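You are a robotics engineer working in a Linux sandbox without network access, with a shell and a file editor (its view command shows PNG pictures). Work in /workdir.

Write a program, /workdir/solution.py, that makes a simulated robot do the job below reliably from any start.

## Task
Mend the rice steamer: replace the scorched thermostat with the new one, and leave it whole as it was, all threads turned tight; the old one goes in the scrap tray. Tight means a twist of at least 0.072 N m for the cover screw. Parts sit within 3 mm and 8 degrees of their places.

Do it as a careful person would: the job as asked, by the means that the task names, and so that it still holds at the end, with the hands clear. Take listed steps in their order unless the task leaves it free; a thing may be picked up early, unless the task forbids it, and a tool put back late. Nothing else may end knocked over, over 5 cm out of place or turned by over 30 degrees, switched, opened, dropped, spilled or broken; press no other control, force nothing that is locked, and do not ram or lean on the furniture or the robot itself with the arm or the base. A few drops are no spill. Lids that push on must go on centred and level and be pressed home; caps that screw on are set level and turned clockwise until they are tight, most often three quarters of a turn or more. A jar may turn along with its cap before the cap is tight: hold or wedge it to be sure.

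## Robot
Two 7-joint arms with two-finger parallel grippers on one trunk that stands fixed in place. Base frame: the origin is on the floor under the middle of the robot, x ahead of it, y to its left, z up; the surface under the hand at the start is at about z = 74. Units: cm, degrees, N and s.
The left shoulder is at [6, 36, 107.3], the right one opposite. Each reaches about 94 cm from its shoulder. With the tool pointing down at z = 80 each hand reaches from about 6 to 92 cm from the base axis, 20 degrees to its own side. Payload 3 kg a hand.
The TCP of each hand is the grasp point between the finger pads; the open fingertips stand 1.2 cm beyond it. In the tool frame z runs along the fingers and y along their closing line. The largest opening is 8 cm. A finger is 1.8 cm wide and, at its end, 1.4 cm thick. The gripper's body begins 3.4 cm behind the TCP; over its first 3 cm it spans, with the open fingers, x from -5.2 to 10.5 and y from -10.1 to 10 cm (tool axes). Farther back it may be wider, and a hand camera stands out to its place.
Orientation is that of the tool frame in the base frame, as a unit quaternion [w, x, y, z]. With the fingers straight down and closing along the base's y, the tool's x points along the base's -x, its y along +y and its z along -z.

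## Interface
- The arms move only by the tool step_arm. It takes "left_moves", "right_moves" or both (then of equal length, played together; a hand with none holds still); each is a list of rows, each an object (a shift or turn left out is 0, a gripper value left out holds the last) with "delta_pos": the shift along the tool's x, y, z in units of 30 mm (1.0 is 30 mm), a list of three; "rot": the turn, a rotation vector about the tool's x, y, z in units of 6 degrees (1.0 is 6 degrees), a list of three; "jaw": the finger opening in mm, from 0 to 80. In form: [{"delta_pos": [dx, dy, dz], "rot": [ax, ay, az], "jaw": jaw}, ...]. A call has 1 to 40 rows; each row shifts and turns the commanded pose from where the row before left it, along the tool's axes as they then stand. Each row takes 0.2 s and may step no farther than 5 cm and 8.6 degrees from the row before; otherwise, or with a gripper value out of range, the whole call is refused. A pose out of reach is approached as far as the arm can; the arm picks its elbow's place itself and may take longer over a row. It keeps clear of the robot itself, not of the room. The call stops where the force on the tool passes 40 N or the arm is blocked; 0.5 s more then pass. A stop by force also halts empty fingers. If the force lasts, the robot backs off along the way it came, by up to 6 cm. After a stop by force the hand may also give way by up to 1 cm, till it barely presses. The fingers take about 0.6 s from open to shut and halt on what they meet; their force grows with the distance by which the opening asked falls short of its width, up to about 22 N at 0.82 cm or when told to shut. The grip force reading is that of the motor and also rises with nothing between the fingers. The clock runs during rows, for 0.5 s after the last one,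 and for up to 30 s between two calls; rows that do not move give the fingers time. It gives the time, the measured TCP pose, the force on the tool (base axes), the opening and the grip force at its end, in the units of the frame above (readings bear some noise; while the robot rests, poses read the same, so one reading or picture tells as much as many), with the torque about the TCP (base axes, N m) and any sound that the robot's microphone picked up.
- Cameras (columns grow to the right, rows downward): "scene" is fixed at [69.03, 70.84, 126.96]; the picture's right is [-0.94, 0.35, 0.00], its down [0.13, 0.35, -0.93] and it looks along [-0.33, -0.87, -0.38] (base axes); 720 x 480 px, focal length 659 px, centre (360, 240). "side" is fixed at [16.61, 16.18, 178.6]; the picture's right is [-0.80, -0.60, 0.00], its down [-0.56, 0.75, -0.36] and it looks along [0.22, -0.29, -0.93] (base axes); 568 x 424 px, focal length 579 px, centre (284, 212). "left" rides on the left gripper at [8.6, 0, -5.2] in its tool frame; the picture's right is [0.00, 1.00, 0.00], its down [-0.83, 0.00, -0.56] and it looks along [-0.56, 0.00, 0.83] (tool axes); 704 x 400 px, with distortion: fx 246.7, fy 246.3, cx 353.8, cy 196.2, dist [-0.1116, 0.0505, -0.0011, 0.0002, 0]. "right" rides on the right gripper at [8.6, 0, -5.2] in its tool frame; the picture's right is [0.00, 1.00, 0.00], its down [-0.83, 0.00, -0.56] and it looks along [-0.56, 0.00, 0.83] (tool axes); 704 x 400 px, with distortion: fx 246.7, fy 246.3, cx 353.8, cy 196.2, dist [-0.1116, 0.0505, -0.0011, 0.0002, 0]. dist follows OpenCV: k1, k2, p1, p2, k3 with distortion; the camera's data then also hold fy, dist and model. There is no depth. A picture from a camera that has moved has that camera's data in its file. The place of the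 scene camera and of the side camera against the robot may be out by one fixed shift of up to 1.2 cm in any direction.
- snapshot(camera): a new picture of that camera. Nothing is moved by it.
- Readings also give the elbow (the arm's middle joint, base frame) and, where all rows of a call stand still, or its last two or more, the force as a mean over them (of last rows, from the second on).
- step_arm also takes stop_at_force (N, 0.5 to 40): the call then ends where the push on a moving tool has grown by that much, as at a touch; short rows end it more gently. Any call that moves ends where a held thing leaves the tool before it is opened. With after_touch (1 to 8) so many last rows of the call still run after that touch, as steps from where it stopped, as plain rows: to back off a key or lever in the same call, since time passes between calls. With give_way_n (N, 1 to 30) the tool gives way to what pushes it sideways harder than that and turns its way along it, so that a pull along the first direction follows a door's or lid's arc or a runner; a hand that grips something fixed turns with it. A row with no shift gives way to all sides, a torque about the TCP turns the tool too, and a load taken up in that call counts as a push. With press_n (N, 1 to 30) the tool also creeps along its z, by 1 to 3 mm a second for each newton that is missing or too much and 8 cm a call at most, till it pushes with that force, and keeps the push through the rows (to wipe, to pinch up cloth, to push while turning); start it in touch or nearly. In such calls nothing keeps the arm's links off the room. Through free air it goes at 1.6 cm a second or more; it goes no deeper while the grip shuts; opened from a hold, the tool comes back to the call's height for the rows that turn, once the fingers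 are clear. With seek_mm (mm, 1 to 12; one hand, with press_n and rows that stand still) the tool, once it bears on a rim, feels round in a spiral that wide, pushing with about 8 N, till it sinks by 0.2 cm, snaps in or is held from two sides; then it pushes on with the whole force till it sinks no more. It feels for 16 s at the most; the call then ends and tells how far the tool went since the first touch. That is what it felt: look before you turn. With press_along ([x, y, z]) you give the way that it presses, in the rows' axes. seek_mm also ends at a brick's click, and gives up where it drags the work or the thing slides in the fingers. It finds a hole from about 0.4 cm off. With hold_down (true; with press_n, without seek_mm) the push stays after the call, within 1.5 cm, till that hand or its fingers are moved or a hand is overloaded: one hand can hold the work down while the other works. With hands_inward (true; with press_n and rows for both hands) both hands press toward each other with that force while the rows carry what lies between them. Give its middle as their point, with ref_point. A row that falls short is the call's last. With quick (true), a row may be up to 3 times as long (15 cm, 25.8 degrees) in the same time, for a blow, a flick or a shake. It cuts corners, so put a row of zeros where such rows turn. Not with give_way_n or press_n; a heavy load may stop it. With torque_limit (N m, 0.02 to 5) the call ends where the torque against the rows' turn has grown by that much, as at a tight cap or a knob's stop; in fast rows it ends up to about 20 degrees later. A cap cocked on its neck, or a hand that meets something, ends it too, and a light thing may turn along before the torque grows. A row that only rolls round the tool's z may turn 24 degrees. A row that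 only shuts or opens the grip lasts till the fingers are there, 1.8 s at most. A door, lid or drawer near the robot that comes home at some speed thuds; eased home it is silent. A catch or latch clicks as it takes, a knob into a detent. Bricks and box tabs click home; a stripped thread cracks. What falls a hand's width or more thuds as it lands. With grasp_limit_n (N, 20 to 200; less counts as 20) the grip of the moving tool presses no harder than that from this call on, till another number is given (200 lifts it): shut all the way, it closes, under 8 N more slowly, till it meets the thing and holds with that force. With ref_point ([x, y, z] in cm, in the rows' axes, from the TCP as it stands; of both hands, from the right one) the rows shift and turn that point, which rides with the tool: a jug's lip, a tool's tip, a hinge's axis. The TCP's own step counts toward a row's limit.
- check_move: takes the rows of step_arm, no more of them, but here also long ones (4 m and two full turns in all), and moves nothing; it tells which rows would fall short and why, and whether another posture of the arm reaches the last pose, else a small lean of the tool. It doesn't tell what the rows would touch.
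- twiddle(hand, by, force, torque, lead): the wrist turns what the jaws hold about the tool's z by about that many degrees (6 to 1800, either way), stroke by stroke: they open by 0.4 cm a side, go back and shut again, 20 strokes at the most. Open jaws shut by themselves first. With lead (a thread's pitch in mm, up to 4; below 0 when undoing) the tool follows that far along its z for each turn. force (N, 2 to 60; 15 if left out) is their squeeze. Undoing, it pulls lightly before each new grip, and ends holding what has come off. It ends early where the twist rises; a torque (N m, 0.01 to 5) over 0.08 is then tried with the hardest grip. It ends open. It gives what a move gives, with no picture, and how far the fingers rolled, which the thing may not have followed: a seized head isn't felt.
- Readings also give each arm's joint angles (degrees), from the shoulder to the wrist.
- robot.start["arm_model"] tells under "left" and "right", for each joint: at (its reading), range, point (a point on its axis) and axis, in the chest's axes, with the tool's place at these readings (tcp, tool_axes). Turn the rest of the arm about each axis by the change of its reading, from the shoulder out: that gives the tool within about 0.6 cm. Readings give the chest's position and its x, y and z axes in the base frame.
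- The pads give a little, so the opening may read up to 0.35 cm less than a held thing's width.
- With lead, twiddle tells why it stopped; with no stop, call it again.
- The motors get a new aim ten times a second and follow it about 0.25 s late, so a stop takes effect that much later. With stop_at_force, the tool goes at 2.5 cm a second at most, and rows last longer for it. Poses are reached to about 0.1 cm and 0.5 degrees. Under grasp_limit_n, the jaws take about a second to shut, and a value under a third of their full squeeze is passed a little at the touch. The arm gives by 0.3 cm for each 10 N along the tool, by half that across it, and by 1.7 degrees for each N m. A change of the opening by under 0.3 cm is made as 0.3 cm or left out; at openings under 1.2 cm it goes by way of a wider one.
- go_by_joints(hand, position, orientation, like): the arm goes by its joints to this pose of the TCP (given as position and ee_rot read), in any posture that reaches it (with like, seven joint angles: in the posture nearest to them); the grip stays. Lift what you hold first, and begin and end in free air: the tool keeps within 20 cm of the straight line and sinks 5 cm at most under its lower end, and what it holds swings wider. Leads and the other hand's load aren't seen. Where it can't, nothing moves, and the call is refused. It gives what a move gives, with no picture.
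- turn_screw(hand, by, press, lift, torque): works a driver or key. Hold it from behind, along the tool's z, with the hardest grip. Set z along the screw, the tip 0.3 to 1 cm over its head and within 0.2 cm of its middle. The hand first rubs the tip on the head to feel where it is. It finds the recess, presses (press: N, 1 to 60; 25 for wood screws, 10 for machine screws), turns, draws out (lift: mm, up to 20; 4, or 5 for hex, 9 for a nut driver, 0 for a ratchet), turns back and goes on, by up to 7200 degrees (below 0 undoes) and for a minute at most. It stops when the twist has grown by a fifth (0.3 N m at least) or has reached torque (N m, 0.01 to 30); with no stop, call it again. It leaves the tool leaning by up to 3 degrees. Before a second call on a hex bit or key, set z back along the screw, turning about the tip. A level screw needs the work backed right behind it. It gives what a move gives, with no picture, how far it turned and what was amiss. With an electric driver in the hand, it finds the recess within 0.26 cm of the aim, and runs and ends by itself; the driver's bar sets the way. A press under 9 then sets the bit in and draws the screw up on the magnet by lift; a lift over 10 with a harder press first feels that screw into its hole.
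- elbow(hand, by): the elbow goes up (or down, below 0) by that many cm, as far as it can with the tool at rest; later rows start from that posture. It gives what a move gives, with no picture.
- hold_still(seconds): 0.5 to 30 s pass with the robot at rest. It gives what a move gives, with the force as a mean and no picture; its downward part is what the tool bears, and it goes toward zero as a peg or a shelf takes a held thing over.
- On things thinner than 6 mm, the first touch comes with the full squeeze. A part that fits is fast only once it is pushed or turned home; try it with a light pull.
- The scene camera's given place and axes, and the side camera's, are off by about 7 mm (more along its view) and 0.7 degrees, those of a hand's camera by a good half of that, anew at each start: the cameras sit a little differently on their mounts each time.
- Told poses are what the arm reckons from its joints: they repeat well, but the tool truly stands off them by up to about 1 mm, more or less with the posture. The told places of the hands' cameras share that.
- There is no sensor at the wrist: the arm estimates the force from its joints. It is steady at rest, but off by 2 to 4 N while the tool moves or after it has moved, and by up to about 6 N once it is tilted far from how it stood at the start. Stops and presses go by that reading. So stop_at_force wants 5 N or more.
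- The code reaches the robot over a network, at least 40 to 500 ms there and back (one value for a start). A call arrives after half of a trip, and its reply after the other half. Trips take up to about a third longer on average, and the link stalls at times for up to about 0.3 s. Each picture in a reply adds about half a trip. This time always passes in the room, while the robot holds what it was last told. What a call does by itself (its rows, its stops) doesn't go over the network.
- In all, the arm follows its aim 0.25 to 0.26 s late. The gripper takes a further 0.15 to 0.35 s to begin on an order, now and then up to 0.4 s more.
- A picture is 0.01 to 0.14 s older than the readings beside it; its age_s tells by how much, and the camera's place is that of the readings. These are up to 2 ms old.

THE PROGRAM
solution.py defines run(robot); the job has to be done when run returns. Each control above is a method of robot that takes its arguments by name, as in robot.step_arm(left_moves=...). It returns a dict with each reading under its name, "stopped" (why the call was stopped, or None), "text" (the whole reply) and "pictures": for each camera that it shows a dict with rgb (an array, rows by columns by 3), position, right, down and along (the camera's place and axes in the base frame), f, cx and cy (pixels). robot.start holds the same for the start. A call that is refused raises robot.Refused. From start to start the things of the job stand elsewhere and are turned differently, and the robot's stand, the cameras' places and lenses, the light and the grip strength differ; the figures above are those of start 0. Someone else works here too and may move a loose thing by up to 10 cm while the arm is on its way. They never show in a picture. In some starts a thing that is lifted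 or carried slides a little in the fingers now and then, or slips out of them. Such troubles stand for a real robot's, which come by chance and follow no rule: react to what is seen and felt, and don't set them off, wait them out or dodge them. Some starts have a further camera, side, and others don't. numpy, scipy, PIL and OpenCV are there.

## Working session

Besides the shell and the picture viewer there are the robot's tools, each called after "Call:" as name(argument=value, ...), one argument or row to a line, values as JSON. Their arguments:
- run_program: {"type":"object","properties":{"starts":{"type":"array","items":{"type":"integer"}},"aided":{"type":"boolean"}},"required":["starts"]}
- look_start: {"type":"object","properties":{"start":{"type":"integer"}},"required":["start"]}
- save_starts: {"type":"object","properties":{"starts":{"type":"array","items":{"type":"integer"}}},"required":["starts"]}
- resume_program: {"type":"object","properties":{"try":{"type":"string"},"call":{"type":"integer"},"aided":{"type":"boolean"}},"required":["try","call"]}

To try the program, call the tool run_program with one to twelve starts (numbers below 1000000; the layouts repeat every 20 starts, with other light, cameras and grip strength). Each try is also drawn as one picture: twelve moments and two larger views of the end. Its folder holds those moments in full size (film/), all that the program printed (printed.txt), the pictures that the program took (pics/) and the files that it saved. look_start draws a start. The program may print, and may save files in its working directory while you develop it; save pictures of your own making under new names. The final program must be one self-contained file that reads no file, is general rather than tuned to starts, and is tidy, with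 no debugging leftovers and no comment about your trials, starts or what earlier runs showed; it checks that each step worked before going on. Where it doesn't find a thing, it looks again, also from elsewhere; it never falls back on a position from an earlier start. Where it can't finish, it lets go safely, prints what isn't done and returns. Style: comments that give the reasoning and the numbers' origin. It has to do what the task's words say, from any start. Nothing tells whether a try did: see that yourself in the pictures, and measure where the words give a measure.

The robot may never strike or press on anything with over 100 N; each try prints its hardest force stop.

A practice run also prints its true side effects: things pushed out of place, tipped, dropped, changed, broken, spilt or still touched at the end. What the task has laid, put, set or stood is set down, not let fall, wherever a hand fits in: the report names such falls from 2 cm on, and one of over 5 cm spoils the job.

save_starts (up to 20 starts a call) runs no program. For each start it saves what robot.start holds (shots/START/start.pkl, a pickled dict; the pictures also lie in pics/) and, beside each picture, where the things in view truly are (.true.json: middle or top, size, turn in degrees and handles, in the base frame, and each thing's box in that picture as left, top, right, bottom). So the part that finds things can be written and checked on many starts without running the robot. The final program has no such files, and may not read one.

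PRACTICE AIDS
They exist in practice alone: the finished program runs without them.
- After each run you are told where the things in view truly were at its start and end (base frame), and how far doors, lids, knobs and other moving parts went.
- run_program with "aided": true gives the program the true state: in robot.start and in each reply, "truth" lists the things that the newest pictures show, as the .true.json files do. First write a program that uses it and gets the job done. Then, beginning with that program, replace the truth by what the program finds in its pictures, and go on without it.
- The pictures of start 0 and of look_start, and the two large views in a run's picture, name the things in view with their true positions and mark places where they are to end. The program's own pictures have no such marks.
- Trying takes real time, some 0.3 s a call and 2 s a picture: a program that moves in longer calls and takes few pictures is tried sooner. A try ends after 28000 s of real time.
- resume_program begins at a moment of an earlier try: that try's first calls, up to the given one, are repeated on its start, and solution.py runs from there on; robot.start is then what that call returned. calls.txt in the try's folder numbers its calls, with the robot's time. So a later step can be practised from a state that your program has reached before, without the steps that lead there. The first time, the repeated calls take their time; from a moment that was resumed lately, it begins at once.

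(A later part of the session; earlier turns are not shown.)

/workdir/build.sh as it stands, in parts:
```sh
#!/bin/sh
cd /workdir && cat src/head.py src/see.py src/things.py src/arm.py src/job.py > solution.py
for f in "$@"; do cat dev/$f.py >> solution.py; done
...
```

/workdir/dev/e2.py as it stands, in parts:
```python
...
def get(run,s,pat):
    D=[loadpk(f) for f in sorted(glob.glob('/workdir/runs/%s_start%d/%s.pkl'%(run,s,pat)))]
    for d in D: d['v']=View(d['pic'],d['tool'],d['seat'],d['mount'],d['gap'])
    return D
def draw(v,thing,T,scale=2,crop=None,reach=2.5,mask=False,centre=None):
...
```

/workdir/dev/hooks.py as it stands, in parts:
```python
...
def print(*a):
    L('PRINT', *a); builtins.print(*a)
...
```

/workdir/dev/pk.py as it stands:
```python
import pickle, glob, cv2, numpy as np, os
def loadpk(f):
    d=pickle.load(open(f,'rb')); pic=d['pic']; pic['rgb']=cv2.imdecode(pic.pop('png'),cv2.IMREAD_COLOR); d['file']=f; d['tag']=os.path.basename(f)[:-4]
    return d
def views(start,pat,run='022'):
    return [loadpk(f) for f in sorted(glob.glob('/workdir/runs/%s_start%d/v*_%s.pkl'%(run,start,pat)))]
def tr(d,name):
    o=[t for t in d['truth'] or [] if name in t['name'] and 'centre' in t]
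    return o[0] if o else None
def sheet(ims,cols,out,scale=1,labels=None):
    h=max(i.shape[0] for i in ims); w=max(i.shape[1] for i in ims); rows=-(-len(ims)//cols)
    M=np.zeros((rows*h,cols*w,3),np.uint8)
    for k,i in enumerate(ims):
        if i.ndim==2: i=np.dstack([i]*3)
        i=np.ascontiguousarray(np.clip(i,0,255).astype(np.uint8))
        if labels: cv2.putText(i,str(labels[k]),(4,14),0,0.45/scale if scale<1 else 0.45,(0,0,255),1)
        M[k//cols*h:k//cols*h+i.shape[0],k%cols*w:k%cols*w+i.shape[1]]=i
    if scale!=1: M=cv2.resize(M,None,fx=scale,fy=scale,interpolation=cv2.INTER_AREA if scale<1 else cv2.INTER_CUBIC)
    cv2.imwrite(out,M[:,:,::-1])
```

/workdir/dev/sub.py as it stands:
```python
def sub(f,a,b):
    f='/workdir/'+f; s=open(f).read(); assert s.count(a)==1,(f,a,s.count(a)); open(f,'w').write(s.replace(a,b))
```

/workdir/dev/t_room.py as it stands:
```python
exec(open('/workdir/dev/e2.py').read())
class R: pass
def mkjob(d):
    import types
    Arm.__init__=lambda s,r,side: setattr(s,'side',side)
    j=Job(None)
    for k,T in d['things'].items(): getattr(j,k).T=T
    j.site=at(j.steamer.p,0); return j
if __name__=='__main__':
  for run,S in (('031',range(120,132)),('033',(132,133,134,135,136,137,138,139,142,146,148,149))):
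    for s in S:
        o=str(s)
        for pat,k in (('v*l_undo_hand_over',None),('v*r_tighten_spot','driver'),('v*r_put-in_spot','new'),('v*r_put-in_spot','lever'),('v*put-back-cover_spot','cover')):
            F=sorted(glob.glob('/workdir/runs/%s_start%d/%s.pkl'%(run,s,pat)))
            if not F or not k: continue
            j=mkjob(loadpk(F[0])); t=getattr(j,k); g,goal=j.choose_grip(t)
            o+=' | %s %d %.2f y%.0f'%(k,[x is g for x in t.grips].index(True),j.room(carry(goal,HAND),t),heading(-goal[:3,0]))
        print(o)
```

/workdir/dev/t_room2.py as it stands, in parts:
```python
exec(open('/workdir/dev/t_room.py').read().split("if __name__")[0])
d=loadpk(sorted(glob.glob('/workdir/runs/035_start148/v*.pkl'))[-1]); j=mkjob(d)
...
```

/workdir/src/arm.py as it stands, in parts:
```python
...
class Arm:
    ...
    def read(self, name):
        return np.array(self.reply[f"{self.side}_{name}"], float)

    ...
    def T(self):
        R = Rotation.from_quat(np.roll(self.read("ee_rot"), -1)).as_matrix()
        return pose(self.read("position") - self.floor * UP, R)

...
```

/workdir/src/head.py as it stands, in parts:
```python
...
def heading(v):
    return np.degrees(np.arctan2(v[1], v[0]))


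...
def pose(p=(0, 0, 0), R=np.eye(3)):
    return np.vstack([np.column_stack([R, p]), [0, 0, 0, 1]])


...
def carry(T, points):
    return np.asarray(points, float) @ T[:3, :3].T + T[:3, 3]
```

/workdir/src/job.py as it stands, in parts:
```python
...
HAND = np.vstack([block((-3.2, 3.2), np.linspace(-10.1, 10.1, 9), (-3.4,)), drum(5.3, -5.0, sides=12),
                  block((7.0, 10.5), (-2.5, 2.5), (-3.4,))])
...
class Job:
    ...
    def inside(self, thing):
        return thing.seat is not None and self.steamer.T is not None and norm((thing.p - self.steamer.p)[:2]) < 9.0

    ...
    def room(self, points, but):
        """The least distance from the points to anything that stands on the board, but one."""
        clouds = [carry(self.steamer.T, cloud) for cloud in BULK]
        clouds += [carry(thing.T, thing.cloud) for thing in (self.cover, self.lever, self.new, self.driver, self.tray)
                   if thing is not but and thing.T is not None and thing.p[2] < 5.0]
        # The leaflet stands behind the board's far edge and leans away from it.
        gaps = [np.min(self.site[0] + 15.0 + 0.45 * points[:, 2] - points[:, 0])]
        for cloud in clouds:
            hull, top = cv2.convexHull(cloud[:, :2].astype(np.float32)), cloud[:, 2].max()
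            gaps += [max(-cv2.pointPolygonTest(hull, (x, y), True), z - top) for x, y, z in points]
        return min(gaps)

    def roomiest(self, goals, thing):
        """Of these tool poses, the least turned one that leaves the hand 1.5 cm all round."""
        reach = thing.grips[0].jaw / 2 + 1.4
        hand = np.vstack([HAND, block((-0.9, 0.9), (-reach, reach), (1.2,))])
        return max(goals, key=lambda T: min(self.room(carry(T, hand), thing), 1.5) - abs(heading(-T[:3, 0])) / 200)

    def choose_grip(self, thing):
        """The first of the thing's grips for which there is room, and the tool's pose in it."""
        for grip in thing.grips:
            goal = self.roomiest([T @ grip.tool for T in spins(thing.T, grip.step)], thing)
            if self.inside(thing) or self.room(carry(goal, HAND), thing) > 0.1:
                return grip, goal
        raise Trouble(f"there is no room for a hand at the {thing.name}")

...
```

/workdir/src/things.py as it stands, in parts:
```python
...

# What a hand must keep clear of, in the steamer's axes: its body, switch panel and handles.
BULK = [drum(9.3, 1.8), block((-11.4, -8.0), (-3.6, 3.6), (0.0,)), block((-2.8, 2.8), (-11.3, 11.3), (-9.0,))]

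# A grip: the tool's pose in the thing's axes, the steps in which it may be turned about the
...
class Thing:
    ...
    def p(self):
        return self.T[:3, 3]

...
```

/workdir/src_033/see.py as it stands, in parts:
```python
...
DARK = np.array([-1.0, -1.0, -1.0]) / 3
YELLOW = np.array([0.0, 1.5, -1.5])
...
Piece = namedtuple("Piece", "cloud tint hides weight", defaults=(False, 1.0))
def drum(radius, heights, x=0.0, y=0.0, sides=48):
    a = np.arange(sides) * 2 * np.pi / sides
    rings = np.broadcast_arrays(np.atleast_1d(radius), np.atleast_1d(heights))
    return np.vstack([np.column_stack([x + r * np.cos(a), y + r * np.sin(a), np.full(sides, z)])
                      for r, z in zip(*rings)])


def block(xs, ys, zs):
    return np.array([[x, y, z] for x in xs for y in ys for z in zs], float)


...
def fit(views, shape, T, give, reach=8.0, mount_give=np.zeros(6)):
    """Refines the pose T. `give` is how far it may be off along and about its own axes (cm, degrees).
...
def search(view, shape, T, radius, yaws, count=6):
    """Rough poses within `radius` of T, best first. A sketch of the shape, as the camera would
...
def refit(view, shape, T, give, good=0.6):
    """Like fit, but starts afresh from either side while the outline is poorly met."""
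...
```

```bash
cd /workdir && sed -n '/DROPPED/,$p' runs/036_start148/log.txt | cut -c1-290 | head -62
```

```text
  536 DROPPED lever [50.92 -0.51 18.  ]
  536 STEP take_out_lever [] floors 75.27 75.26
  537     r take_out_lever/pick/jaws n2 [50.95 -0.51 18.  ] y0.2 F [ 0.6 -1.5  0.7] Tz 0.13 gap 1.61 J[ 3 18 36] J7 48.1 E[ 22 -30 135]    
  537    LOOK v002_r_take-out-lever_spot drift 0.019
  537   SPOT lever [51.15 -0.47  0.  ] y0.2 l0.0 moved 0.04 [0.89] 0.0s lever [51.3, -0.6, 75.8] y-90.0 t0
  540     r pick/hover/travel n11 [50.76 -0.7  22.02] y90.1 F [-0.4 -0.3  1.3] Tz -0.07 gap 1.61 J[-17  14  55] J7 -49.7 E[ 20 -33 137]    
  542     r travel/unwind/move n4 [50.67 -0.63 27.05] y90.1 F [ 1.4  0.6 -0.3] Tz -0.12 gap 1.61 J[-21   7  58] J7 -54.8 E[ 16 -32 138]    
  543    UNWIND right [-17.3  14.3  55.1 125.2  -5.6  41.1 -49.7] [  5.6   4.6  31.3 122.8   8.2  47.7 -58.6] [50.68 -0.68 27.05] None
  545     r hover/travel/move n7 [50.84 -0.65  7.24] y90.2 F [ 0.4 -0.2  2. ] Tz 0.03 gap 1.61 J[13 28 23] J7 -51.1 E[ 26 -28 132]    
  545    LOOK v003_r_take-out-lever_spot drift 0.203
  545   SPOT lever [51.21 -0.44  0.  ] y0.2 l0.0 moved 0.06 [0.91] 0.0s lever [51.3, -0.6, 75.8] y-90.0 t0
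  547     r take_out_lever/pick/jaws n2 [50.84 -0.66  7.24] y90.2 F [0.3 0.  2. ] Tz 0.05 gap 4.99 J[13 28 23] J7 -51.1 E[ 26 -28 132]    
  549     r lift/grasp/move n3 [50.78 -1.05  4.05] y90.2 F [-0.8 -0.3  0.3] Tz 0.06 gap 4.99 J[14 32 21] J7 -50.5 E[ 28 -28 130]    
  551     r grasp/settle/move n3 [50.79 -1.16  4.15] y90.1 F [ 0.2  0.2 -0.1] Tz -0.05 gap 4.99 J[13 32 22] J7 -51.0 E[ 28 -28 130]    
  553     r lift/grasp/move n8 [50.77 -0.62  1.72] y90.1 F [ 2.1 -0.8  0.8] Tz 0.14 gap 4.99 J[16 36 20] J7 -49.9 E[ 29 -27 128]    
  554     r grasp/settle/move n3 [50.76 -0.61  1.74] y90.2 F [ 1.3 -0.1  1. ] Tz 0.06 gap 4.99 J[16 35 19] J7 -49.5 E[ 29 -27 128]    
  556     r grasp/close/jaws n2 [50.77 -0.61  1.73] y90.2 F [ 1.5 -0.1  1.1] Tz 0.07 gap 3.7 J[16 35 19] J7 -49.5 E[ 29 -27 128]    
  557     r grasp/close/jaws n2 [50.76 -0.61  1.73] y90.2 F [ 1.  -0.4  0.9] Tz 0.02 gap 3.5 J[16 35 19] J7 -49.5 E[ 29 -27 128]    
  558     r lift/grasp/close n1 [50.77 -0.61  1.73] y90.2 F [ 0.9 -0.8  1. ] Tz 0.01 gap 3.5 J[16 35 19] J7 -49.5 E[ 29 -27 128]    
  560     r take_out_lever/pick/lift n5 [50.77 -0.63  2.47] y90.2 F [-0.1  0.3 -0.1] Tz -0.17 gap 3.5 J[15 34 20] J7 -49.6 E[ 29 -27 129]  lever [51.3, -0.6, 76.6] y-90.0 t0  
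  561     r pick/lift/move n5 [50.78 -0.59  4.77] y90.2 F [ 0.4  0.6 -0.5] Tz -0.16 gap 3.5 J[14 31 22] J7 -50.1 E[ 28 -28 130]  lever [51.3, -0.5, 78.9] y-90.0 t0  
  564     r set_aside/set_down/travel n12 [ 55.11 -18.71  21.97] y90.2 F [-0.3 -0.4 -0.7] Tz -0.07 gap 3.5 J[-7  2 24] J7 -82.1 E[ 15 -34 139]  lever [55.6, -18.6, 96.1] y-90.0 t0  
  567     r set_down/travel/move n7 [ 54.95 -18.6    4.2 ] y90.2 F [ 0.1 -0.6 -1.1] Tz 0.1 gap 3.5 J[-2 26 19] J7 -78.9 E[ 27 -34 132]  lever [55.4, -18.5, 78.3] y-90.0 t0  
  570     r set_aside/set_down/touch n22 [ 54.98 -18.69   1.72] y89.7 F [-0.6 -0.2  1.2] Tz 0.15 gap 3.5 J[-1 30 18] J7 -78.3 E[ 29 -34 131]  lever [55.5, -18.6, 75.8] y-90.0 t0 STOP in row 1 the force on the tool changed by as much as was asked; the commanded  
  571     r set_aside/set_down/touch n10 [ 54.98 -18.69   1.72] y89.7 F [-0.9 -0.9  1.2] Tz 0.16 gap 3.5 J[-1 30 18] J7 -78.2 E[ 29 -34 131]  lever [55.5, -18.6, 75.8] y-90.0 t0 STOP in row 3 the force on the tool changed by as much as was asked; the commanded  
  573     r set_down/release/jaws n2 [ 54.99 -18.69   1.72] y89.7 F [-0.4 -0.6  0.8] Tz 0.14 gap 4.99 J[-1 30 18] J7 -78.2 E[ 29 -34 131]    
  574     r set_down/release/move n5 [ 54.95 -19.68   7.11] y89.7 F [-0.1 -0.7  0.7] Tz -0.04 gap 4.99 J[-5 21 22] J7 -80.0 E[ 25 -35 134]    
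  574 PRINT Trying again: the lever first had to be moved into the open.
  576     r take_out_lever/pick/jaws n2 [ 54.95 -19.68   7.11] y89.7 F [-0.1 -0.8  0.6] Tz -0.05 gap 1.61 J[-5 22 22] J7 -80.0 E[ 25 -35 134]    
  579     r pick/hover/travel n13 [ 55.25 -18.53  22.03] y0.1 F [ 0.6 -1.2 -0.5] Tz -0.05 gap 1.61 J[-4  3 24] J7 21.0 E[ 16 -33 138]    
  581     r hover/travel/move n6 [ 55.22 -18.45   7.02] y-0.5 F [ 0.6 -0.4 -1.1] Tz 0.04 gap 1.61 J[ 0 22 18] J7 31.3 E[ 25 -33 133]    
  581    LOOK v004_r_take-out-lever_spot drift 0.029
  581   SPOT lever [58.35 -9.69  0.  ] y6.4 l0.0 moved 9.31 [0.0, 0.0, 0.0, 0.0, 0.0, 0.0, 0.0, 1.0, 0.74, 0.49, 0.49, 0.51, 0.51] 0.9s lever [58.5, -9.8, 75.8] y-84.0 t0
  585     r pick/hover/travel n9 [58.2  -9.78 22.  ] y6.4 F [ 1.6 -0.5  0.9] Tz 0.09 gap 1.61 J[ 2 14 26] J7 25.3 E[ 21 -32 136]    
  586     r hover/travel/move n6 [58.09 -9.75  7.02] y6.4 F [1.7 0.4 0.8] Tz 0.05 gap 1.61 J[ 6 30 21] J7 33.7 E[ 28 -31 131]    
  586    LOOK v005_r_take-out-lever_spot drift 0.028
  586   SPOT lever [58.32 -9.68  0.  ] y6.3 l0.0 moved 0.04 [0.96] 0.0s lever [58.5, -9.8, 75.8] y-84.0 t0
  589     r lift/grasp/move n3 [58.13 -9.75  4.08] y5.8 F [0.1 0.3 0. ] Tz 0.13 gap 1.61 J[ 6 34 19] J7 34.5 E[ 30 -30 129]    
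  590     r grasp/settle/move n3 [58.19 -9.63  4.04] y6.5 F [-0.1 -1.5  1. ] Tz 0.15 gap 1.61 J[ 7 34 19] J7 34.6 E[ 30 -30 129]    
  592     r lift/grasp/move n7 [58.05 -9.67  2.98] y6.5 F [0.1 1.  0.3] Tz 0.26 gap 1.61 J[ 7 35 18] J7 35.0 E[ 30 -30 128]   STOP in row 4 the force on the tool changed by as much as was asked; the commanded  
  593     r lift/grasp/jaws n2 [58.07 -9.69  2.98] y6.5 F [0.  1.  0.3] Tz 0.24 gap 1.61 J[ 7 35 18] J7 35.0 E[ 30 -30 128]    
  594     r lift/grasp/move n5 [58.1  -9.77  7.01] y6.0 F [0.4 0.9 0.5] Tz -0.06 gap 1.61 J[ 6 30 20] J7 33.8 E[ 28 -31 131]    
  594 PRINT Trying again: the right hand was stopped on its way.
  596     r take_out_lever/pick/jaws n2 [58.09 -9.77  7.01] y6.0 F [0.5 0.8 0.3] Tz -0.06 gap 1.61 J[ 6 30 20] J7 33.8 E[ 28 -31 131]    
  597     r pick/hover/travel n4 [58.12 -9.66  7.09] y6.5 F [-0.8  1.1  1.3] Tz -0.1 gap 1.61 J[ 6 30 20] J7 33.0 E[ 28 -31 131]    
  597    LOOK v006_r_take-out-lever_spot drift 0.058
  597   SPOT lever [58.36 -9.68  0.  ] y6.3 l0.0 moved 0.04 [0.96] 0.0s lever [58.5, -9.8, 75.8] y-84.0 t0
  600     r lift/grasp/move n3 [58.12 -9.69  4.05] y6.5 F [0.1 1.5 1.9] Tz 0.25 gap 1.61 J[ 7 34 18] J7 34.2 E[ 30 -30 129]    
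  601     r grasp/settle/move n3 [58.25 -9.68  4.05] y6.0 F [-0.6  2.   2.1] Tz 0.14 gap 1.61 J[ 7 34 18] J7 34.5 E[ 30 -30 129]    
  602     r lift/grasp/move n8 [58.21 -9.64  2.97] y6.0 F [ 0.6 -1.1  1.8] Tz 0.12 gap 1.61 J[ 8 36 18] J7 34.5 E[ 30 -30 128]   STOP in row 4 the force on the tool changed by as much as was asked; the commanded  
  603     r lift/grasp/jaws n2 [58.2  -9.63  2.97] y6.0 F [ 0.4 -0.5  1.7] Tz 0.15 gap 1.61 J[ 8 36 18] J7 34.6 E[ 30 -30 128]    
  605     r lift/grasp/move n5 [58.09 -9.75  7.08] y6.5 F [ 0.9  0.6 -0.9] Tz 0.03 gap 1.61 J[ 6 30 20] J7 32.7 E[ 28 -31 131]    
  605 PRINT Trying again: the right hand was stopped on its way.
  606     r take_out_lever/pick/jaws n2 [58.09 -9.74  7.07] y6.5 F [ 0.6  0.8 -0.9] Tz 0.02 gap 1.61 J[ 6 30 20] J7 32.7 E[ 28 -31 131]    
  608     r pick/hover/travel n4 [58.12 -9.64  7.08] y6.5 F [ 0.3 -0.2 -0.6] Tz 0.11 gap 1.61 J[ 7 30 20] J7 33.2 E[ 28 -31 131]    
  608    LOOK v007_r_take-out-lever_spot drift 0.027
  608   SPOT lever [58.33 -9.7   0.  ] y6.3 l0.0 moved 0.04 [0.93] 0.0s lever [58.5, -9.8, 75.8] y-84.0 t0
  610     r lift/grasp/move n3 [58.13 -9.76  4.  ] y6.0 F [ 1.6  0.9 -0.3] Tz 0.19 gap 1.61 J[ 8 34 18] J7 34.3 E[ 30 -30 129]    
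  611     r grasp/settle/move n3 [58.13 -9.76  4.13] y6.5 F [ 1.  -0.4  0.5] Tz 0.02 gap 1.61 J[ 8 34 18] J7 33.8 E[ 30 -30 129]    
  613     r lift/grasp/move n8 [58.14 -9.77  2.98] y6.4 F [-0.5 -0.3  0. ] Tz 0.11 gap 1.61 J[ 8 35 18] J7 34.2 E[ 30 -30 129]   STOP in row 5 the force on the tool changed by as much as was asked; the commanded  
  614     r lift/grasp/jaws n2 [58.15 -9.72  2.98] y6.4 F [ 0.7 -0.2 -0.3] Tz 0.02 gap 1.61 J[ 8 36 18] J7 33.8 E[ 30 -30 128]    
  616     r lift/grasp/move n5 [58.09 -9.6   7.06] y6.4 F [0.8 0.8 0.3] Tz -0.02 gap 1.61 J[ 7 30 19] J7 32.9 E[ 28 -30 131]    
```

```bash
cd /workdir && python3 - <<'E'
exec(open('/workdir/dev/sub.py').read())
sub('src/things.py','''# What a hand must keep clear of, in the steamer's axes: its body, switch panel and handles.
BULK = [drum(9.3, 1.8), block((-11.4, -8.0), (-3.6, 3.6), (0.0,)), block((-2.8, 2.8), (-11.3, 11.3), (-9.0,))]
''','''# The tops of what a hand must keep clear of: the steamer's body, switch panel and handles, and
# the tray's walls.
BULK = [drum(9.3, 1.8), block((-11.4, -8.0), (-3.6, 3.6), (0.0,)), block((-2.8, 2.8), (-11.3, 11.3), (-9.0,))]
WALLS = [block(s * np.array(xs), s * np.array(ys), (2.8,)) for s in (1, -1)
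         for xs, ys in (((6.1, 6.5), (-5.5, 5.5)), ((-6.5, 6.5), (5.1, 5.5)))]
''')
sub('src/job.py','''        clouds = [carry(self.steamer.T, cloud) for cloud in BULK]
        clouds += [carry(thing.T, thing.cloud) for thing in (self.cover, self.lever, self.new, self.driver, self.tray)
                   if thing is not but and thing.T is not None and thing.p[2] < 5.0]
''','''        clouds = [carry(self.steamer.T, cloud) for cloud in BULK] + [carry(self.tray.T, wall) for wall in WALLS]
        clouds += [carry(thing.T, thing.cloud) for thing in (self.cover, self.lever, self.old, self.new, self.driver)
                   if thing is not but and thing.T is not None and thing.p[2] < 5.0]
''')
sub('src/job.py','''    def roomiest(self, goals, thing):
        """Of these tool poses, the least turned one that leaves the hand 1.5 cm all round."""
        reach = thing.grips[0].jaw / 2 + 1.4
        hand = np.vstack([HAND, block((-0.9, 0.9), (-reach, reach), (1.2,))])
        return max(goals, key=lambda T: min(self.room(carry(T, hand), thing), 1.5) - abs(heading(-T[:3, 0])) / 200)
''','''    def leeway(self, T, thing, grip):
        """The room round a hand at T whose fingers are open for this grip."""
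        reach = grip.jaw / 2 + 1.5
        return self.room(carry(T, np.vstack([HAND, block((-0.9, 0.0, 0.9), (-reach, reach), (1.2,))])), thing)

    def roomiest(self, goals, thing, grip=None):
        """Of these tool poses, the least turned one that leaves the hand 1.5 cm all round."""
        grip = grip or thing.grips[0]
        return max(goals, key=lambda T: min(self.leeway(T, thing, grip), 1.5) - abs(heading(-T[:3, 0])) / 200)
''')
sub('src/job.py','''grip.step)], thing)
            if self.inside(thing) or self.room(carry(goal, HAND), thing) > 0.1:''','''grip.step)], thing, grip)
            if self.inside(thing) or self.leeway(goal, thing, grip) > 0.1:''')
sub('dev/t_room.py','j.room(carry(goal,HAND),t)','j.leeway(goal,t,g)')
E
python3 dev/t_room.py | head -8; ./build.sh hooks st x6
```

```text
120 | driver 0 1.03 y89 | new 0 2.32 y-15 | lever 0 1.27 y0 | cover 0 1.96 y0
121 | driver 0 1.13 y89 | new 0 1.78 y90 | lever 0 2.15 y0 | cover 0 1.96 y-0
122 | driver 0 1.13 y89 | new 0 2.20 y-15 | lever 0 2.15 y-0 | cover 0 2.18 y0
123 | driver 0 1.13 y90 | new 0 1.68 y-15 | lever 0 2.15 y-0 | cover 0 2.23 y0
124 | driver 0 1.10 y89 | new 0 1.08 y-0 | lever 0 2.15 y0 | cover 0 1.88 y-0
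125 | driver 0 0.97 y89 | new 0 2.10 y-15 | lever 0 1.28 y-0 | cover 0 2.15 y0
126 | driver 0 1.06 y89 | new 0 1.44 y-0 | lever 0 2.15 y-0 | cover 0 2.12 y0
127 | driver 0 1.07 y90 | new 0 1.05 y-0 | lever 0 2.15 y-0 | cover 0 2.08 y-0
1322 solution.py
```

Call:
resume_program(
  try="033_start148",
  call=261,
  aided=true,
)

```text
start 148: the program ran to its end; ended at 906 s after 241 calls; force stops 0; side effects: none; picture: runs/037_start148/film.png
truly, at the start (base frame, cm): new thermostat middle [59.1, -5.9, 77.1], turned 124.0 degrees; rice steamer bottom cover middle [52.8, 13.5, 90.7], turned -90.0 degrees; cover screw middle [52.8, 21.1, 89.9], turned -90.0 degrees; scrap top [42.8, -12.0, 75.6], turned -90.0 degrees; upturned rice steamer middle [51.7, 13.5, 82.9], turned -90.0 degrees; rice steamer job board middle [49.8, 13.5, 75.1], turned -90.0 degrees; stubby screwdriver middle [36.8, 5.0, 76.8], turned -90.0 degrees; scrap tray middle [42.8, -12.0, 76.6], turned -90.0 degrees
truly, at the end (base frame, cm): new thermostat middle [52.9, 13.6, 87.1], turned 140.0 degrees; thermostat spring middle [52.8, 13.6, 87.6], turned -44.0 degrees; switch lever middle [49.5, 13.5, 88.8], turned -90.0 degrees; rice steamer bottom cover middle [55.3, 37.1, 77.1], turned -90.0 degrees; cover screw middle [55.3, 44.6, 76.3], turned 64.0 degrees; scorched thermostat middle [43.0, -11.8, 77.5], turned -90.0 degrees; scrap top [42.8, -12.0, 75.6], turned -90.0 degrees; upturned rice steamer middle [51.8, 13.5, 82.9], turned -90.0 degrees; rice steamer job board middle [49.8, 13.5, 75.1], turned -90.0 degrees; stubby screwdriver middle [36.8, 5.0, 76.8], turned -90.0 degrees; scrap tray middle [42.8, -12.0, 76.6], turned -90.0 degrees
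Trying again: the lever first had to be moved into the open.
Trying again: the lever first had to be moved into the open.
```

```bash
cd /workdir && grep "SPOT\|MISS\|DROP\|STEP\|PRINT\|FIT\|UNWIND" runs/037_start148/log.txt | cut -c1-230; sed -n '/DROPPED spring \[52/,/STEP scrap/p' runs/037_start148/log.txt | cut -c1-200 | head -30
```

```text
  515   SPOT lever [49.42 13.56 13.  ] y0.3 l0.0 moved 0.18 [0.7, 0.69, 0.45, 0.48, 0.36, 0.43, 0.28] 0.5s lever [49.6, 13.5, 88.8] y-89.0 t0
  534 DROPPED lever [50.92 -0.51 18.  ]
  534 STEP take_out_lever [] floors 75.27 75.26
  536   SPOT lever [51.06 -0.44  0.  ] y0.6 l0.0 moved 0.05 [0.86] 0.0s lever [51.2, -0.5, 75.8] y-90.0 t0
  542    UNWIND right [-17.9  14.   55.7 125.8  -4.8  40.3 -50.5] [  6.8   4.3  30.1 123.2   8.6  47.4 -59.1] [50.55 -0.71 26.99] None
  544   SPOT lever [51.12 -0.4   0.  ] y0.4 l0.0 moved 0.07 [0.94] 0.0s lever [51.2, -0.5, 75.8] y-90.0 t0
  570 PRINT Trying again: the lever first had to be moved into the open.
  577   SPOT lever [ 57.14 -12.1    0.  ] y11.3 l0.0 moved 6.64 [0.0, 0.0, 0.0, 0.0, 0.0, 0.0, 0.0, 1.0, 0.78, 0.49, 0.57, 0.55, 0.47] 1.0s lever [57.3, -12.0, 75.8] y-79.0 t0
  582   SPOT lever [57.9  -9.53  0.  ] y14.1 l0.0 moved 2.67 [0.0, 0.01, 0.01, 0.18, 0.0, 0.0, 0.0, 0.94, 0.78, 0.54, 0.53, 0.72, 0.8] 1.0s lever [58.0, -9.6, 75.8] y-76.0 t0
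  588   SPOT lever [57.91 -9.52  0.  ] y14.1 l0.0 moved 0.02 [0.9] 0.0s lever [58.0, -9.6, 75.8] y-76.0 t0
  616 PRINT Trying again: the lever first had to be moved into the open.
  622   SPOT lever [ 55.44 -18.59   0.  ] y0.1 l0.0 moved 0.06 [0.99] 0.1s lever [55.6, -18.7, 75.8] y-90.0 t0
  648   SPOT lever [ 59.42 -18.48   0.  ] y-0.3 l0.0 moved 0.03 [0.94] 0.1s lever [59.5, -18.6, 75.8] y-90.0 t0
  656   SPOT steamer [52.84 13.53 14.6 ] y0.2 l0.0 moved 0.05 [0.83, 0.83, 0.69, 0.65, 0.58, 0.56, 0.04] 0.7s upturn [51.8, 13.5, 82.9] y-90.0 t0
  656   SPOT spring [52.84 13.53 11.8 ] y0.2 l0.0 moved 0.05 [0.83, 0.83, 0.69, 0.65, 0.58, 0.56, 0.04] 0.7s spring [52.9, 13.5, 87.6] y-90.0 t0
  677 DROPPED spring [52.42 13.49 21.  ]
  677 STEP take_out_spring [] floors 75.27 75.26
  679   SPOT steamer [52.85 13.53 14.6 ] y0.1 l0.0 moved 0.01 [0.85, 0.85, 0.66, 0.13, 0.71, 0.62, 0.04] 0.6s upturn [51.8, 13.5, 82.9] y-90.0 t0
  679   SPOT spring [52.85 13.53 11.8 ] y0.1 l0.0 moved 0.40 [0.85, 0.85, 0.66, 0.13, 0.71, 0.62, 0.04] 0.6s spring [52.8, 13.5, 87.6] y-88.0 t0
  682   SPOT steamer [52.84 13.53 14.6 ] y0.2 l0.0 moved 0.01 [0.83, 0.83, 0.65, 0.58, 0.65, 0.58, 0.6] 0.7s upturn [51.8, 13.5, 82.9] y-90.0 t0
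  682   SPOT spring [52.84 13.53 11.8 ] y0.2 l0.0 moved 0.01 [0.83, 0.83, 0.65, 0.58, 0.65, 0.58, 0.6] 0.7s spring [52.8, 13.5, 87.6] y-88.0 t0
  707 DROPPED spring [44.42 26.49 22.  ]
  707 STEP scrap_old [] floors 75.27 75.26
  717   SPOT old thermostat [52.67 13.59 10.  ] y0.4 l0.0 moved 0.23 [0.73, 0.73, 0.1, 0.13, 0.18, 0.14, 0.11] 0.2s scorch [52.9, 13.5, 87.1] y-90.0 t0
  736   SPOT scrap tray [ 42.92 -11.89   0.  ] y-89.8 l0.0 moved 0.17 [0.57, 0.15, 0.37, 0.37, 0.16, 0.37, 0.41] 0.4s scrap  [42.8, -12.0, 76.6] y-90.0 t0
  747   SPOT old thermostat [ 42.9  -11.75   0.4 ] y-0.1 l0.0 moved 0.08 [0.61, 0.62, 0.05, 0.17, 0.13, 0.18, 0.04] 0.2s scorch [43.0, -11.8, 77.5] y-90.0 t0
  747 STEP put_in ['new thermostat'] floors 75.27 75.26
  753   SPOT new thermostat [58.96 -5.79  0.  ] y0.0 l0.0 moved 0.10 [0.95] 0.0s new th [59.1, -5.9, 77.1] y124.0 t0
  772   SPOT steamer [52.71 13.6  14.6 ] y0.3 l0.0 moved 0.14 [0.83, 0.83, 0.66, 0.62, 0.6, 0.57, 0.57] 0.5s upturn [51.8, 13.5, 82.9] y-90.0 t0
  789    FIT put_in/seat [52.78 13.67 10.  ] y15.5 l0.0 q 0.87 d [0.03 0.09 0.  ] [0.   0.   0.04] 
  789 STEP put_back_spring [] floors 75.27 75.26
  796   SPOT spring [44.31 26.53  0.  ] y-0.3 l0.0 moved 0.20 [0.46, 0.45, 0.54, 0.18, 0.16, 0.17, 0.27, 0.19, 0.19] 0.1s spring [44.5, 26.4, 75.8] y-90.0 t0
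  801   MISS spring [44.31 26.53  0.  ] y-0.3 l0.0 moved 0.00 [0.22, 0.25, 0.16, 0.07, 0.23, 0.09, 0.24, 0.25, 0.19, 0.13, 0.12] 0.1s spring [44.5, 26.4, 75.8] y-90.0 t0
  805   MISS spring [44.31 26.53  0.  ] y-0.3 l0.0 moved 0.00 [0.22, 0.23, 0.22, 0.22, 0.22, 0.15, 0.22, 0.2, 0.27, 0.22, 0.22] 0.2s spring [44.5, 26.4, 75.8] y-90.0 t0
  807   MISS spring [44.31 26.53  0.  ] y-0.3 l0.0 moved 0.00 [0.37, 0.37, 0.37, 0.37, 0.36, 0.24, 0.26, 0.21, 0.2, 0.2, 0.16] 0.2s spring [44.5, 26.4, 75.8] y-90.0 t0
  810   SPOT spring [44.55 26.57  0.  ] y-0.3 l0.0 moved 0.24 [0.52, 0.19, 0.2, 0.18, 0.41, 0.22, 0.22] 0.1s spring [44.5, 26.4, 75.8] y-90.0 t0
  832   SPOT steamer [52.84 13.55 14.6 ] y0.1 l0.0 moved 0.14 [0.8, 0.8, 0.6, 0.56, 0.6, 0.61, 0.58] 0.5s upturn [51.8, 13.5, 82.9] y-90.0 t0
  864 STEP put_in ['lever'] floors 75.27 75.26
  873   SPOT lever [ 59.41 -18.48   0.  ] y-0.2 l0.0 moved 0.01 [1.0] 0.0s lever [59.5, -18.6, 75.8] y-90.0 t0
  891   SPOT steamer [52.72 13.59 14.6 ] y0.4 l0.0 moved 0.13 [0.89] 0.1s upturn [51.8, 13.5, 82.9] y-90.0 t0
  891    FIT put_in/check_hold [49.41 13.58 19.96] y179.5 l0.3 q 0.93 d [-0.07  0.04  0.07] [-0.12 -0.31  0.35] 
  906    FIT put_in/seat [49.39 13.61 13.  ] y-0.0 l0.0 q 0.72 d [-0.07  0.05  0.  ] [ 0.    0.   -0.23] 
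  677 DROPPED spring [52.42 13.49 21.  ]
  677 STEP take_out_spring [] floors 75.27 75.26
  679     l take_out_spring/pick/jaws n2 [52.4  13.47 20.96] y0.3 F [ 0.6 -2.   0.4] Tz -0.06 gap 4.23 J[16  3 10] J7 26.8 E[ 15  32 138]    
  679    LOOK v010_l_take-out-spring_spot drift 0.046
  679   SPOT steamer [52.85 13.53 14.6 ] y0.1 l0.0 moved 0.01 [0.85, 0.85, 0.66, 0.13, 0.71, 0.62, 0.04] 0.6s upturn [51.8, 13.5, 82.9] y-90.0 t0
  679   SPOT spring [52.85 13.53 11.8 ] y0.1 l0.0 moved 0.40 [0.85, 0.85, 0.66, 0.13, 0.71, 0.62, 0.04] 0.6s spring [52.8, 13.5, 87.6] y-88.0 t0
  681     l pick/hover/travel n4 [52.87 13.52 20.98] y0.3 F [ 0.8 -0.8  0.3] Tz -0.11 gap 4.23 J[16  4 10] J7 26.6 E[ 15  32 138]    
  682     l hover/travel/move n3 [52.9  13.51 18.65] y-0.1 F [1.6 1.6 0.7] Tz 0.02 gap 4.23 J[16  6 10] J7 26.8 E[ 17  32 138]    
  682    LOOK v011_l_take-out-spring_spot drift 0.060
  682   SPOT steamer [52.84 13.53 14.6 ] y0.2 l0.0 moved 0.01 [0.83, 0.83, 0.65, 0.58, 0.65, 0.58, 0.6] 0.7s upturn [51.8, 13.5, 82.9] y-90.0 t0
  682   SPOT spring [52.84 13.53 11.8 ] y0.2 l0.0 moved 0.01 [0.83, 0.83, 0.65, 0.58, 0.65, 0.58, 0.6] 0.7s spring [52.8, 13.5, 87.6] y-88.0 t0
  685     l lift/grasp/move n3 [52.82 13.52 15.71] y0.3 F [0.5 0.4 2.4] Tz -0.11 gap 4.23 J[16  9 10] J7 27.7 E[ 18  31 137]    
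  687     l grasp/settle/move n3 [52.79 13.53 15.58] y0.3 F [ 0.4 -1.1  2.3] Tz -0.07 gap 4.23 J[16 10 10] J7 27.8 E[ 18  31 137]    
  689     l lift/grasp/move n7 [52.91 13.55 13.22] y0.3 F [ 0.7 -1.4  2.3] Tz 0.03 gap 4.23 J[16 13  9] J7 28.3 E[ 20  31 136]    
  690     l grasp/settle/move n3 [52.81 13.54 13.25] y-0.2 F [ 1.7 -0.9  2.3] Tz 0.04 gap 4.23 J[16 12  9] J7 27.9 E[ 20  31 136]    
  691     l grasp/close/jaws n2 [52.8  13.56 13.17] y-0.2 F [1.2 0.4 1.7] Tz -0.01 gap 2.44 J[16 12  9] J7 27.9 E[ 20  31 136]    
  693     l grasp/close/jaws n2 [52.8  13.56 13.17] y-0.2 F [1.2 0.5 1.8] Tz -0.01 gap 2.35 J[16 12  9] J7 27.9 E[ 20  31 136]    
  694     l lift/grasp/close n1 [52.8  13.56 13.17] y-0.2 F [1.4 0.3 1.9] Tz -0.01 gap 2.35 J[16 12  9] J7 27.9 E[ 20  31 136]    
  696     l take_out_spring/pick/lift n5 [52.81 13.56 14.  ] y-0.2 F [ 0.5 -0.6  2.2] Tz -0.14 gap 2.35 J[16 12 10] J7 27.7 E[ 19  31 137]  spring [52.8, 13.6, 88.4] y-90.0 t0  
  697     l pick/lift/move n5 [52.77 13.56 16.11] y-0.2 F [ 2.7  0.2 -0.7] Tz -0.15 gap 2.35 J[16  9 10] J7 27.1 E[ 18  31 137]  spring [52.8, 13.6, 90.5] y-90.0 t0  
  700     l take_out_spring/park/travel n13 [54.92 44.01 28.13] y-0.3 F [-0.3  0.1  0.2] Tz -0.13 gap 2.35 J[ 0 -7 -9] J7 -8.4 E[ 10  37 140]  spring [55.0, 44.0, 102.5] y-90.0 t1  
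  703     l travel n9 [44.43 26.4  22.1 ] y-0.3 F [1.  0.5 2.2] Tz -0.01 gap 2.35 J[  9 -18   5] J7 12.3 E[  4  36 140]  spring [44.5, 26.4, 96.5] y-90.0 t0  
  704     l jaws n2 [44.44 26.42 22.1 ] y-0.3 F [1.  0.7 2.1] Tz -0.01 gap 4.26 J[  9 -18   5] J7 12.3 E[  4  36 140]    EXTRA heard: thud
  705     l  n2 [44.44 26.42 22.1 ] y-0.3 F [1.1 0.7 2.3] Tz -0.01 gap 4.26 J[  9 -18   5] J7 12.3 E[  4  36 140]    
  707     l jaws n2 [44.44 26.42 22.1 ] y-0.3 F [1.  0.8 2.2] Tz -0.02 gap 0.0 J[  9 -18   5] J7 12.3 E[  4  36 140]    
  707 DROPPED spring [44.42 26.49 22.  ]
  707 STEP scrap_old [] floors 75.27 75.26
```

```bash
cd /workdir && cat > dev/t_sp2.py <<'E'
exec(open('/workdir/dev/e2.py').read())
D=get('037',148,'v*put-back-spring_spot')[:5]; T0=pose((44.4,26.45,0))
cand={'-Y':[Piece(drum(1.2,(0,1.2)),-YELLOW)],'D':[Piece(drum(1.2,(0,1.2)),DARK)],'2D':[Piece(drum(1.2,(0,1.2)),2*DARK)],'2D-Y':[Piece(drum(1.2,(0,1.2)),2*DARK-YELLOW)],
'RB':[Piece(drum(1.2,(0,1.2)),np.array([-3.,0,2.]))],'RB2':[Piece(drum(1.2,(0,1.2)),np.array([-3.,0,3.]))],'RB3':[Piece(drum(1.15,(0.05,1.15)),np.array([-3.,0,2.5]))],'RB4':[Piece(drum(1.15,(0.05,1.15)),np.array([-2.,0,1.2]))]}
for k,S in cand.items():
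    o=k
    for d in D:
        T,q=refit(d['v'],S,T0,(1,1,0,0,0,0),0.5)
        R=[fit([d['v']],S,g,(1,1,0,0,0,0))[:2] for g in search(d['v'],S,T0,13,[0])]
        good=[r[1] for r in R if norm(r[0][:3,3]-T0[:3,3])<1]; bad=[r[1] for r in R if norm(r[0][:3,3]-T0[:3,3])>=1.5]
        o+=' | %.2f %s s%.2f b%.2f'%(q,(T-T0)[:2,3],max(good or [0]),max(bad or [0]))
    print(o)
cv2.imwrite('/workdir/pics/sp5.png',np.vstack([np.hstack([draw(d['v'],None,T0,5,(60,60)) for d in D]),np.hstack([draw(d['v'],cand['RB3'],T0,5,(60,60),centre=T0[:3,3]) for d in D])])[...,::-1])
E
python3 dev/t_sp2.py
```

```text
-Y | 0.54 [-0.09  0.07] s0.50 b0.29 | 0.26 [ 0.04 -0.18] s0.26 b0.25 | 0.23 [0.08 0.1 ] s0.00 b0.24 | 0.37 [0.3  0.09] s0.00 b0.42 | 0.53 [0.16 0.11] s0.53 b0.22
D | 0.47 [0.07 0.19] s0.00 b0.58 | 0.46 [ 0.06 -0.03] s0.00 b0.53 | 0.39 [-0.04 -0.28] s0.37 b0.67 | 0.67 [0.1  0.01] s0.00 b0.52 | 0.42 [ 0.14 -0.26] s0.00 b0.58
2D | 0.55 [0.06 0.21] s0.00 b0.62 | 0.65 [ 0.06 -0.03] s0.00 b0.63 | 0.64 [-0.06 -0.28] s0.67 b0.68 | 0.87 [0.09 0.02] s0.00 b0.56 | 0.62 [ 0.11 -0.06] s0.00 b0.54
2D-Y | 0.80 [0.08 0.17] s0.00 b0.58 | 0.71 [ 0.07 -0.04] s0.65 b0.54 | 0.60 [-0.05 -0.03] s0.61 b0.72 | 0.98 [0.12 0.01] s0.98 b0.55 | 0.77 [0.12 0.02] s0.77 b0.48
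RB | 0.92 [0.09 0.11] s0.00 b0.55 | 0.56 [ 0.11 -0.07] s0.54 b0.43 | 0.90 [0.08 0.01] s0.00 b0.38 | 0.95 [0.19 0.07] s0.00 b0.39 | 1.00 [0.13 0.1 ] s0.00 b0.35
RB2 | 0.65 [0.24 0.22] s0.00 b0.50 | 0.41 [ 0.13 -0.15] s0.41 b0.58 | 0.63 [0.2 0. ] s0.00 b0.42 | 0.85 [0.3  0.11] s0.00 b0.34 | 0.83 [0.18 0.11] s0.00 b0.36
RB3 | 0.89 [0.12 0.12] s0.00 b0.57 | 0.91 [ 0.06 -0.03] s0.93 b0.54 | 0.54 [ 0.18 -0.02] s0.00 b0.43 | 0.81 [0.26 0.11] s0.00 b0.41 | 0.88 [0.13 0.1 ] s0.00 b0.35
RB4 | 1.00 [0.11 0.12] s0.00 b0.53 | 0.95 [ 0.06 -0.01] s0.95 b0.40 | 0.50 [-0.01  0.06] s0.00 b0.76 | 0.92 [0.19 0.08] s0.00 b0.46 | 0.88 [0.1 0.1] s0.00 b0.56
```

View /workdir/pics/sp5.png

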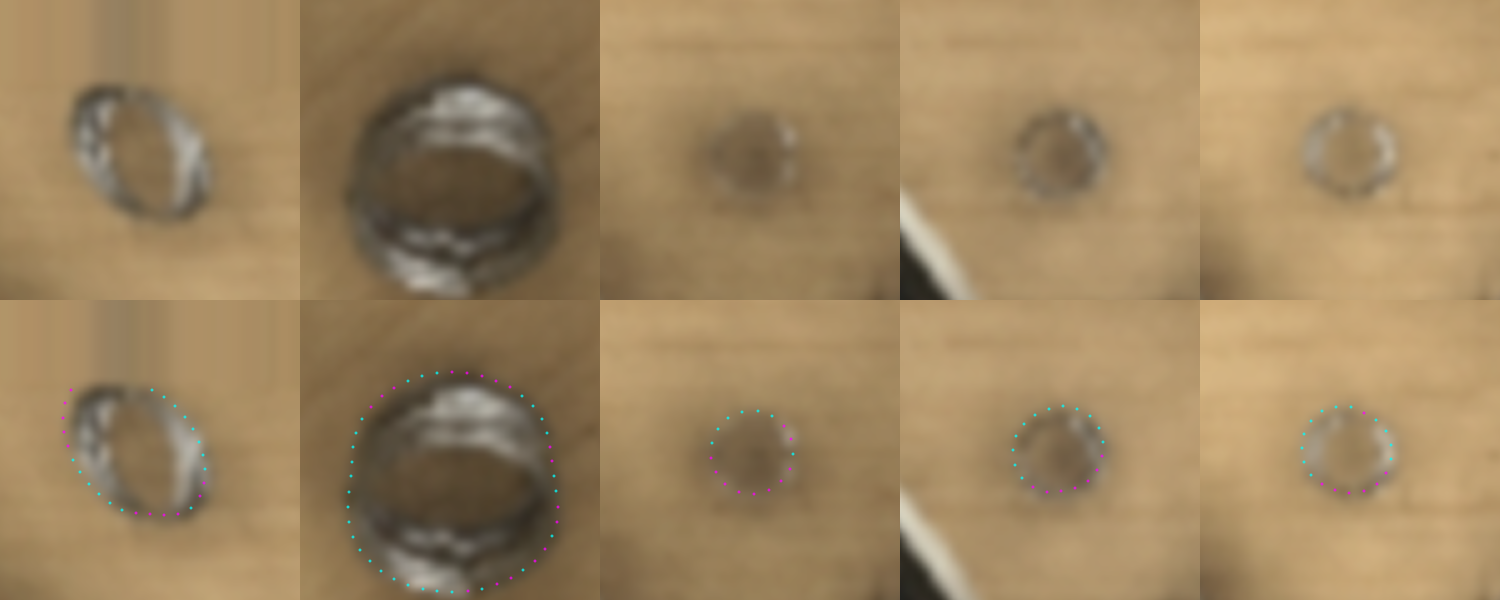

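```bash
cd /workdir && python3 - <<'E'
s=open('/workdir/dev/t_sp2.py').read()
a=s.index('cand='); b=s.index('for k,S')
s=s[:a]+"cand={str(t):[Piece(drum(1.15,(0.05,1.15)),np.array(t))] for t in ([-1.3,-1.1,1.4],[-1,-1.5,1.5],[-1,-2,2.],[-1,-1,1.],[-1.5,-1.5,2.],[-0.5,-2,1.5],[-1,-2.5,2.5],[-1.5,-1.,1.5],[-2,-1.,2.])}\n"+s[b:s.index('cv2.imwrite')]
open('/workdir/dev/t_sp3.py','w').write(s)
E
python3 dev/t_sp3.py
```

```text
[-1.3, -1.1, 1.4] | 1.00 [0.1  0.13] s0.00 b0.57 | 0.91 [ 0.06 -0.01] s0.91 b0.36 | 0.62 [-0.01  0.01] s0.00 b0.76 | 0.98 [0.15 0.06] s0.00 b0.47 | 0.94 [0.11 0.09] s0.00 b0.61
[-1, -1.5, 1.5] | 1.00 [0.1  0.13] s0.00 b0.62 | 0.91 [ 0.06 -0.01] s0.91 b0.37 | 0.66 [-0.01  0.01] s0.00 b0.76 | 0.97 [0.15 0.06] s0.97 b0.36 | 0.84 [0.11 0.08] s0.00 b0.67
[-1, -2, 2.0] | 1.00 [0.1  0.12] s0.00 b0.57 | 0.93 [ 0.06 -0.01] s0.93 b0.37 | 0.65 [-0.01  0.02] s0.00 b0.76 | 0.99 [0.16 0.07] s0.99 b0.28 | 0.95 [0.11 0.1 ] s0.00 b0.68
[-1, -1, 1.0] | 0.97 [0.1  0.13] s0.97 b0.57 | 0.86 [ 0.06 -0.01] s0.86 b0.36 | 0.56 [-0.01 -0.03] s0.00 b0.76 | 0.94 [0.12 0.05] s0.94 b0.46 | 0.68 [0.16 0.01] s0.00 b0.67
[-1.5, -1.5, 2.0] | 1.00 [0.1  0.12] s0.00 b0.52 | 0.96 [ 0.06 -0.01] s0.95 b0.42 | 0.66 [-0.01  0.01] s0.00 b0.76 | 0.94 [0.18 0.07] s0.00 b0.46 | 0.95 [0.11 0.09] s0.00 b0.57
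[-0.5, -2, 1.5] | 0.99 [0.1  0.13] s0.99 b0.62 | 0.90 [ 0.06 -0.01] s0.88 b0.45 | 0.60 [-0.01 -0.04] s0.00 b0.76 | 0.96 [0.13 0.05] s0.96 b0.28 | 0.73 [0.14 0.04] s0.00 b0.67
[-1, -2.5, 2.5] | 1.00 [0.11 0.12] s0.00 b0.52 | 0.97 [ 0.06 -0.02] s0.97 b0.38 | 0.63 [-0.01 -0.01] s0.00 b0.76 | 0.94 [0.18 0.07] s0.94 b0.33 | 0.95 [0.12 0.1 ] s0.00 b0.57
[-1.5, -1.0, 1.5] | 1.00 [0.1  0.12] s0.00 b0.62 | 0.91 [ 0.06 -0.01] s0.91 b0.33 | 0.65 [-0.01  0.02] s0.00 b0.76 | 0.99 [0.16 0.06] s0.00 b0.46 | 0.95 [0.11 0.09] s0.00 b0.62
[-2, -1.0, 2.0] | 1.00 [0.11 0.12] s0.00 b0.56 | 0.99 [ 0.06 -0.02] s0.99 b0.45 | 0.63 [-0.    0.01] s0.00 b0.76 | 0.95 [0.19 0.07] s0.00 b0.47 | 0.95 [0.12 0.09] s0.00 b0.57
```

```bash
cd /workdir && sed -i 's/T0,13,\[0\])/T0,13,[0],24)/; s/^cand=.*/cand={str(t):[Piece(drum(1.15,(0.05,1.15)),np.array(t))] for t in ([-0.5,-2,1.5],[-0.5,-2.3,1.8],[-0.67,-2.9,2.1],[-1,-1.5,1.5])}/' dev/t_sp3.py && python3 dev/t_sp3.py
```

```text
[-0.5, -2, 1.5] | 0.99 [0.1  0.13] s0.99 b0.62 | 0.90 [ 0.06 -0.01] s0.88 b0.50 | 0.60 [-0.01 -0.04] s0.60 b0.76 | 0.96 [0.13 0.05] s0.96 b0.45 | 0.73 [0.14 0.04] s0.73 b0.67
[-0.5, -2.3, 1.8] | 1.00 [0.1  0.13] s1.00 b0.57 | 0.91 [ 0.06 -0.01] s0.91 b0.50 | 0.69 [-0.02  0.02] s0.68 b0.76 | 0.97 [0.14 0.05] s0.98 b0.56 | 0.89 [0.1 0.1] s0.94 b0.67
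[-0.67, -2.9, 2.1] | 1.00 [0.1  0.13] s1.00 b0.48 | 0.91 [ 0.06 -0.01] s0.91 b0.51 | 0.88 [-0.01 -0.05] s0.88 b0.76 | 1.00 [0.13 0.04] s1.00 b0.62 | 0.74 [0.09 0.09] s0.79 b0.67
[-1, -1.5, 1.5] | 1.00 [0.1  0.13] s1.00 b0.62 | 0.91 [ 0.06 -0.01] s0.91 b0.50 | 0.66 [-0.01  0.01] s0.66 b0.76 | 0.97 [0.15 0.06] s0.97 b0.53 | 0.84 [0.11 0.08] s0.93 b0.67
```

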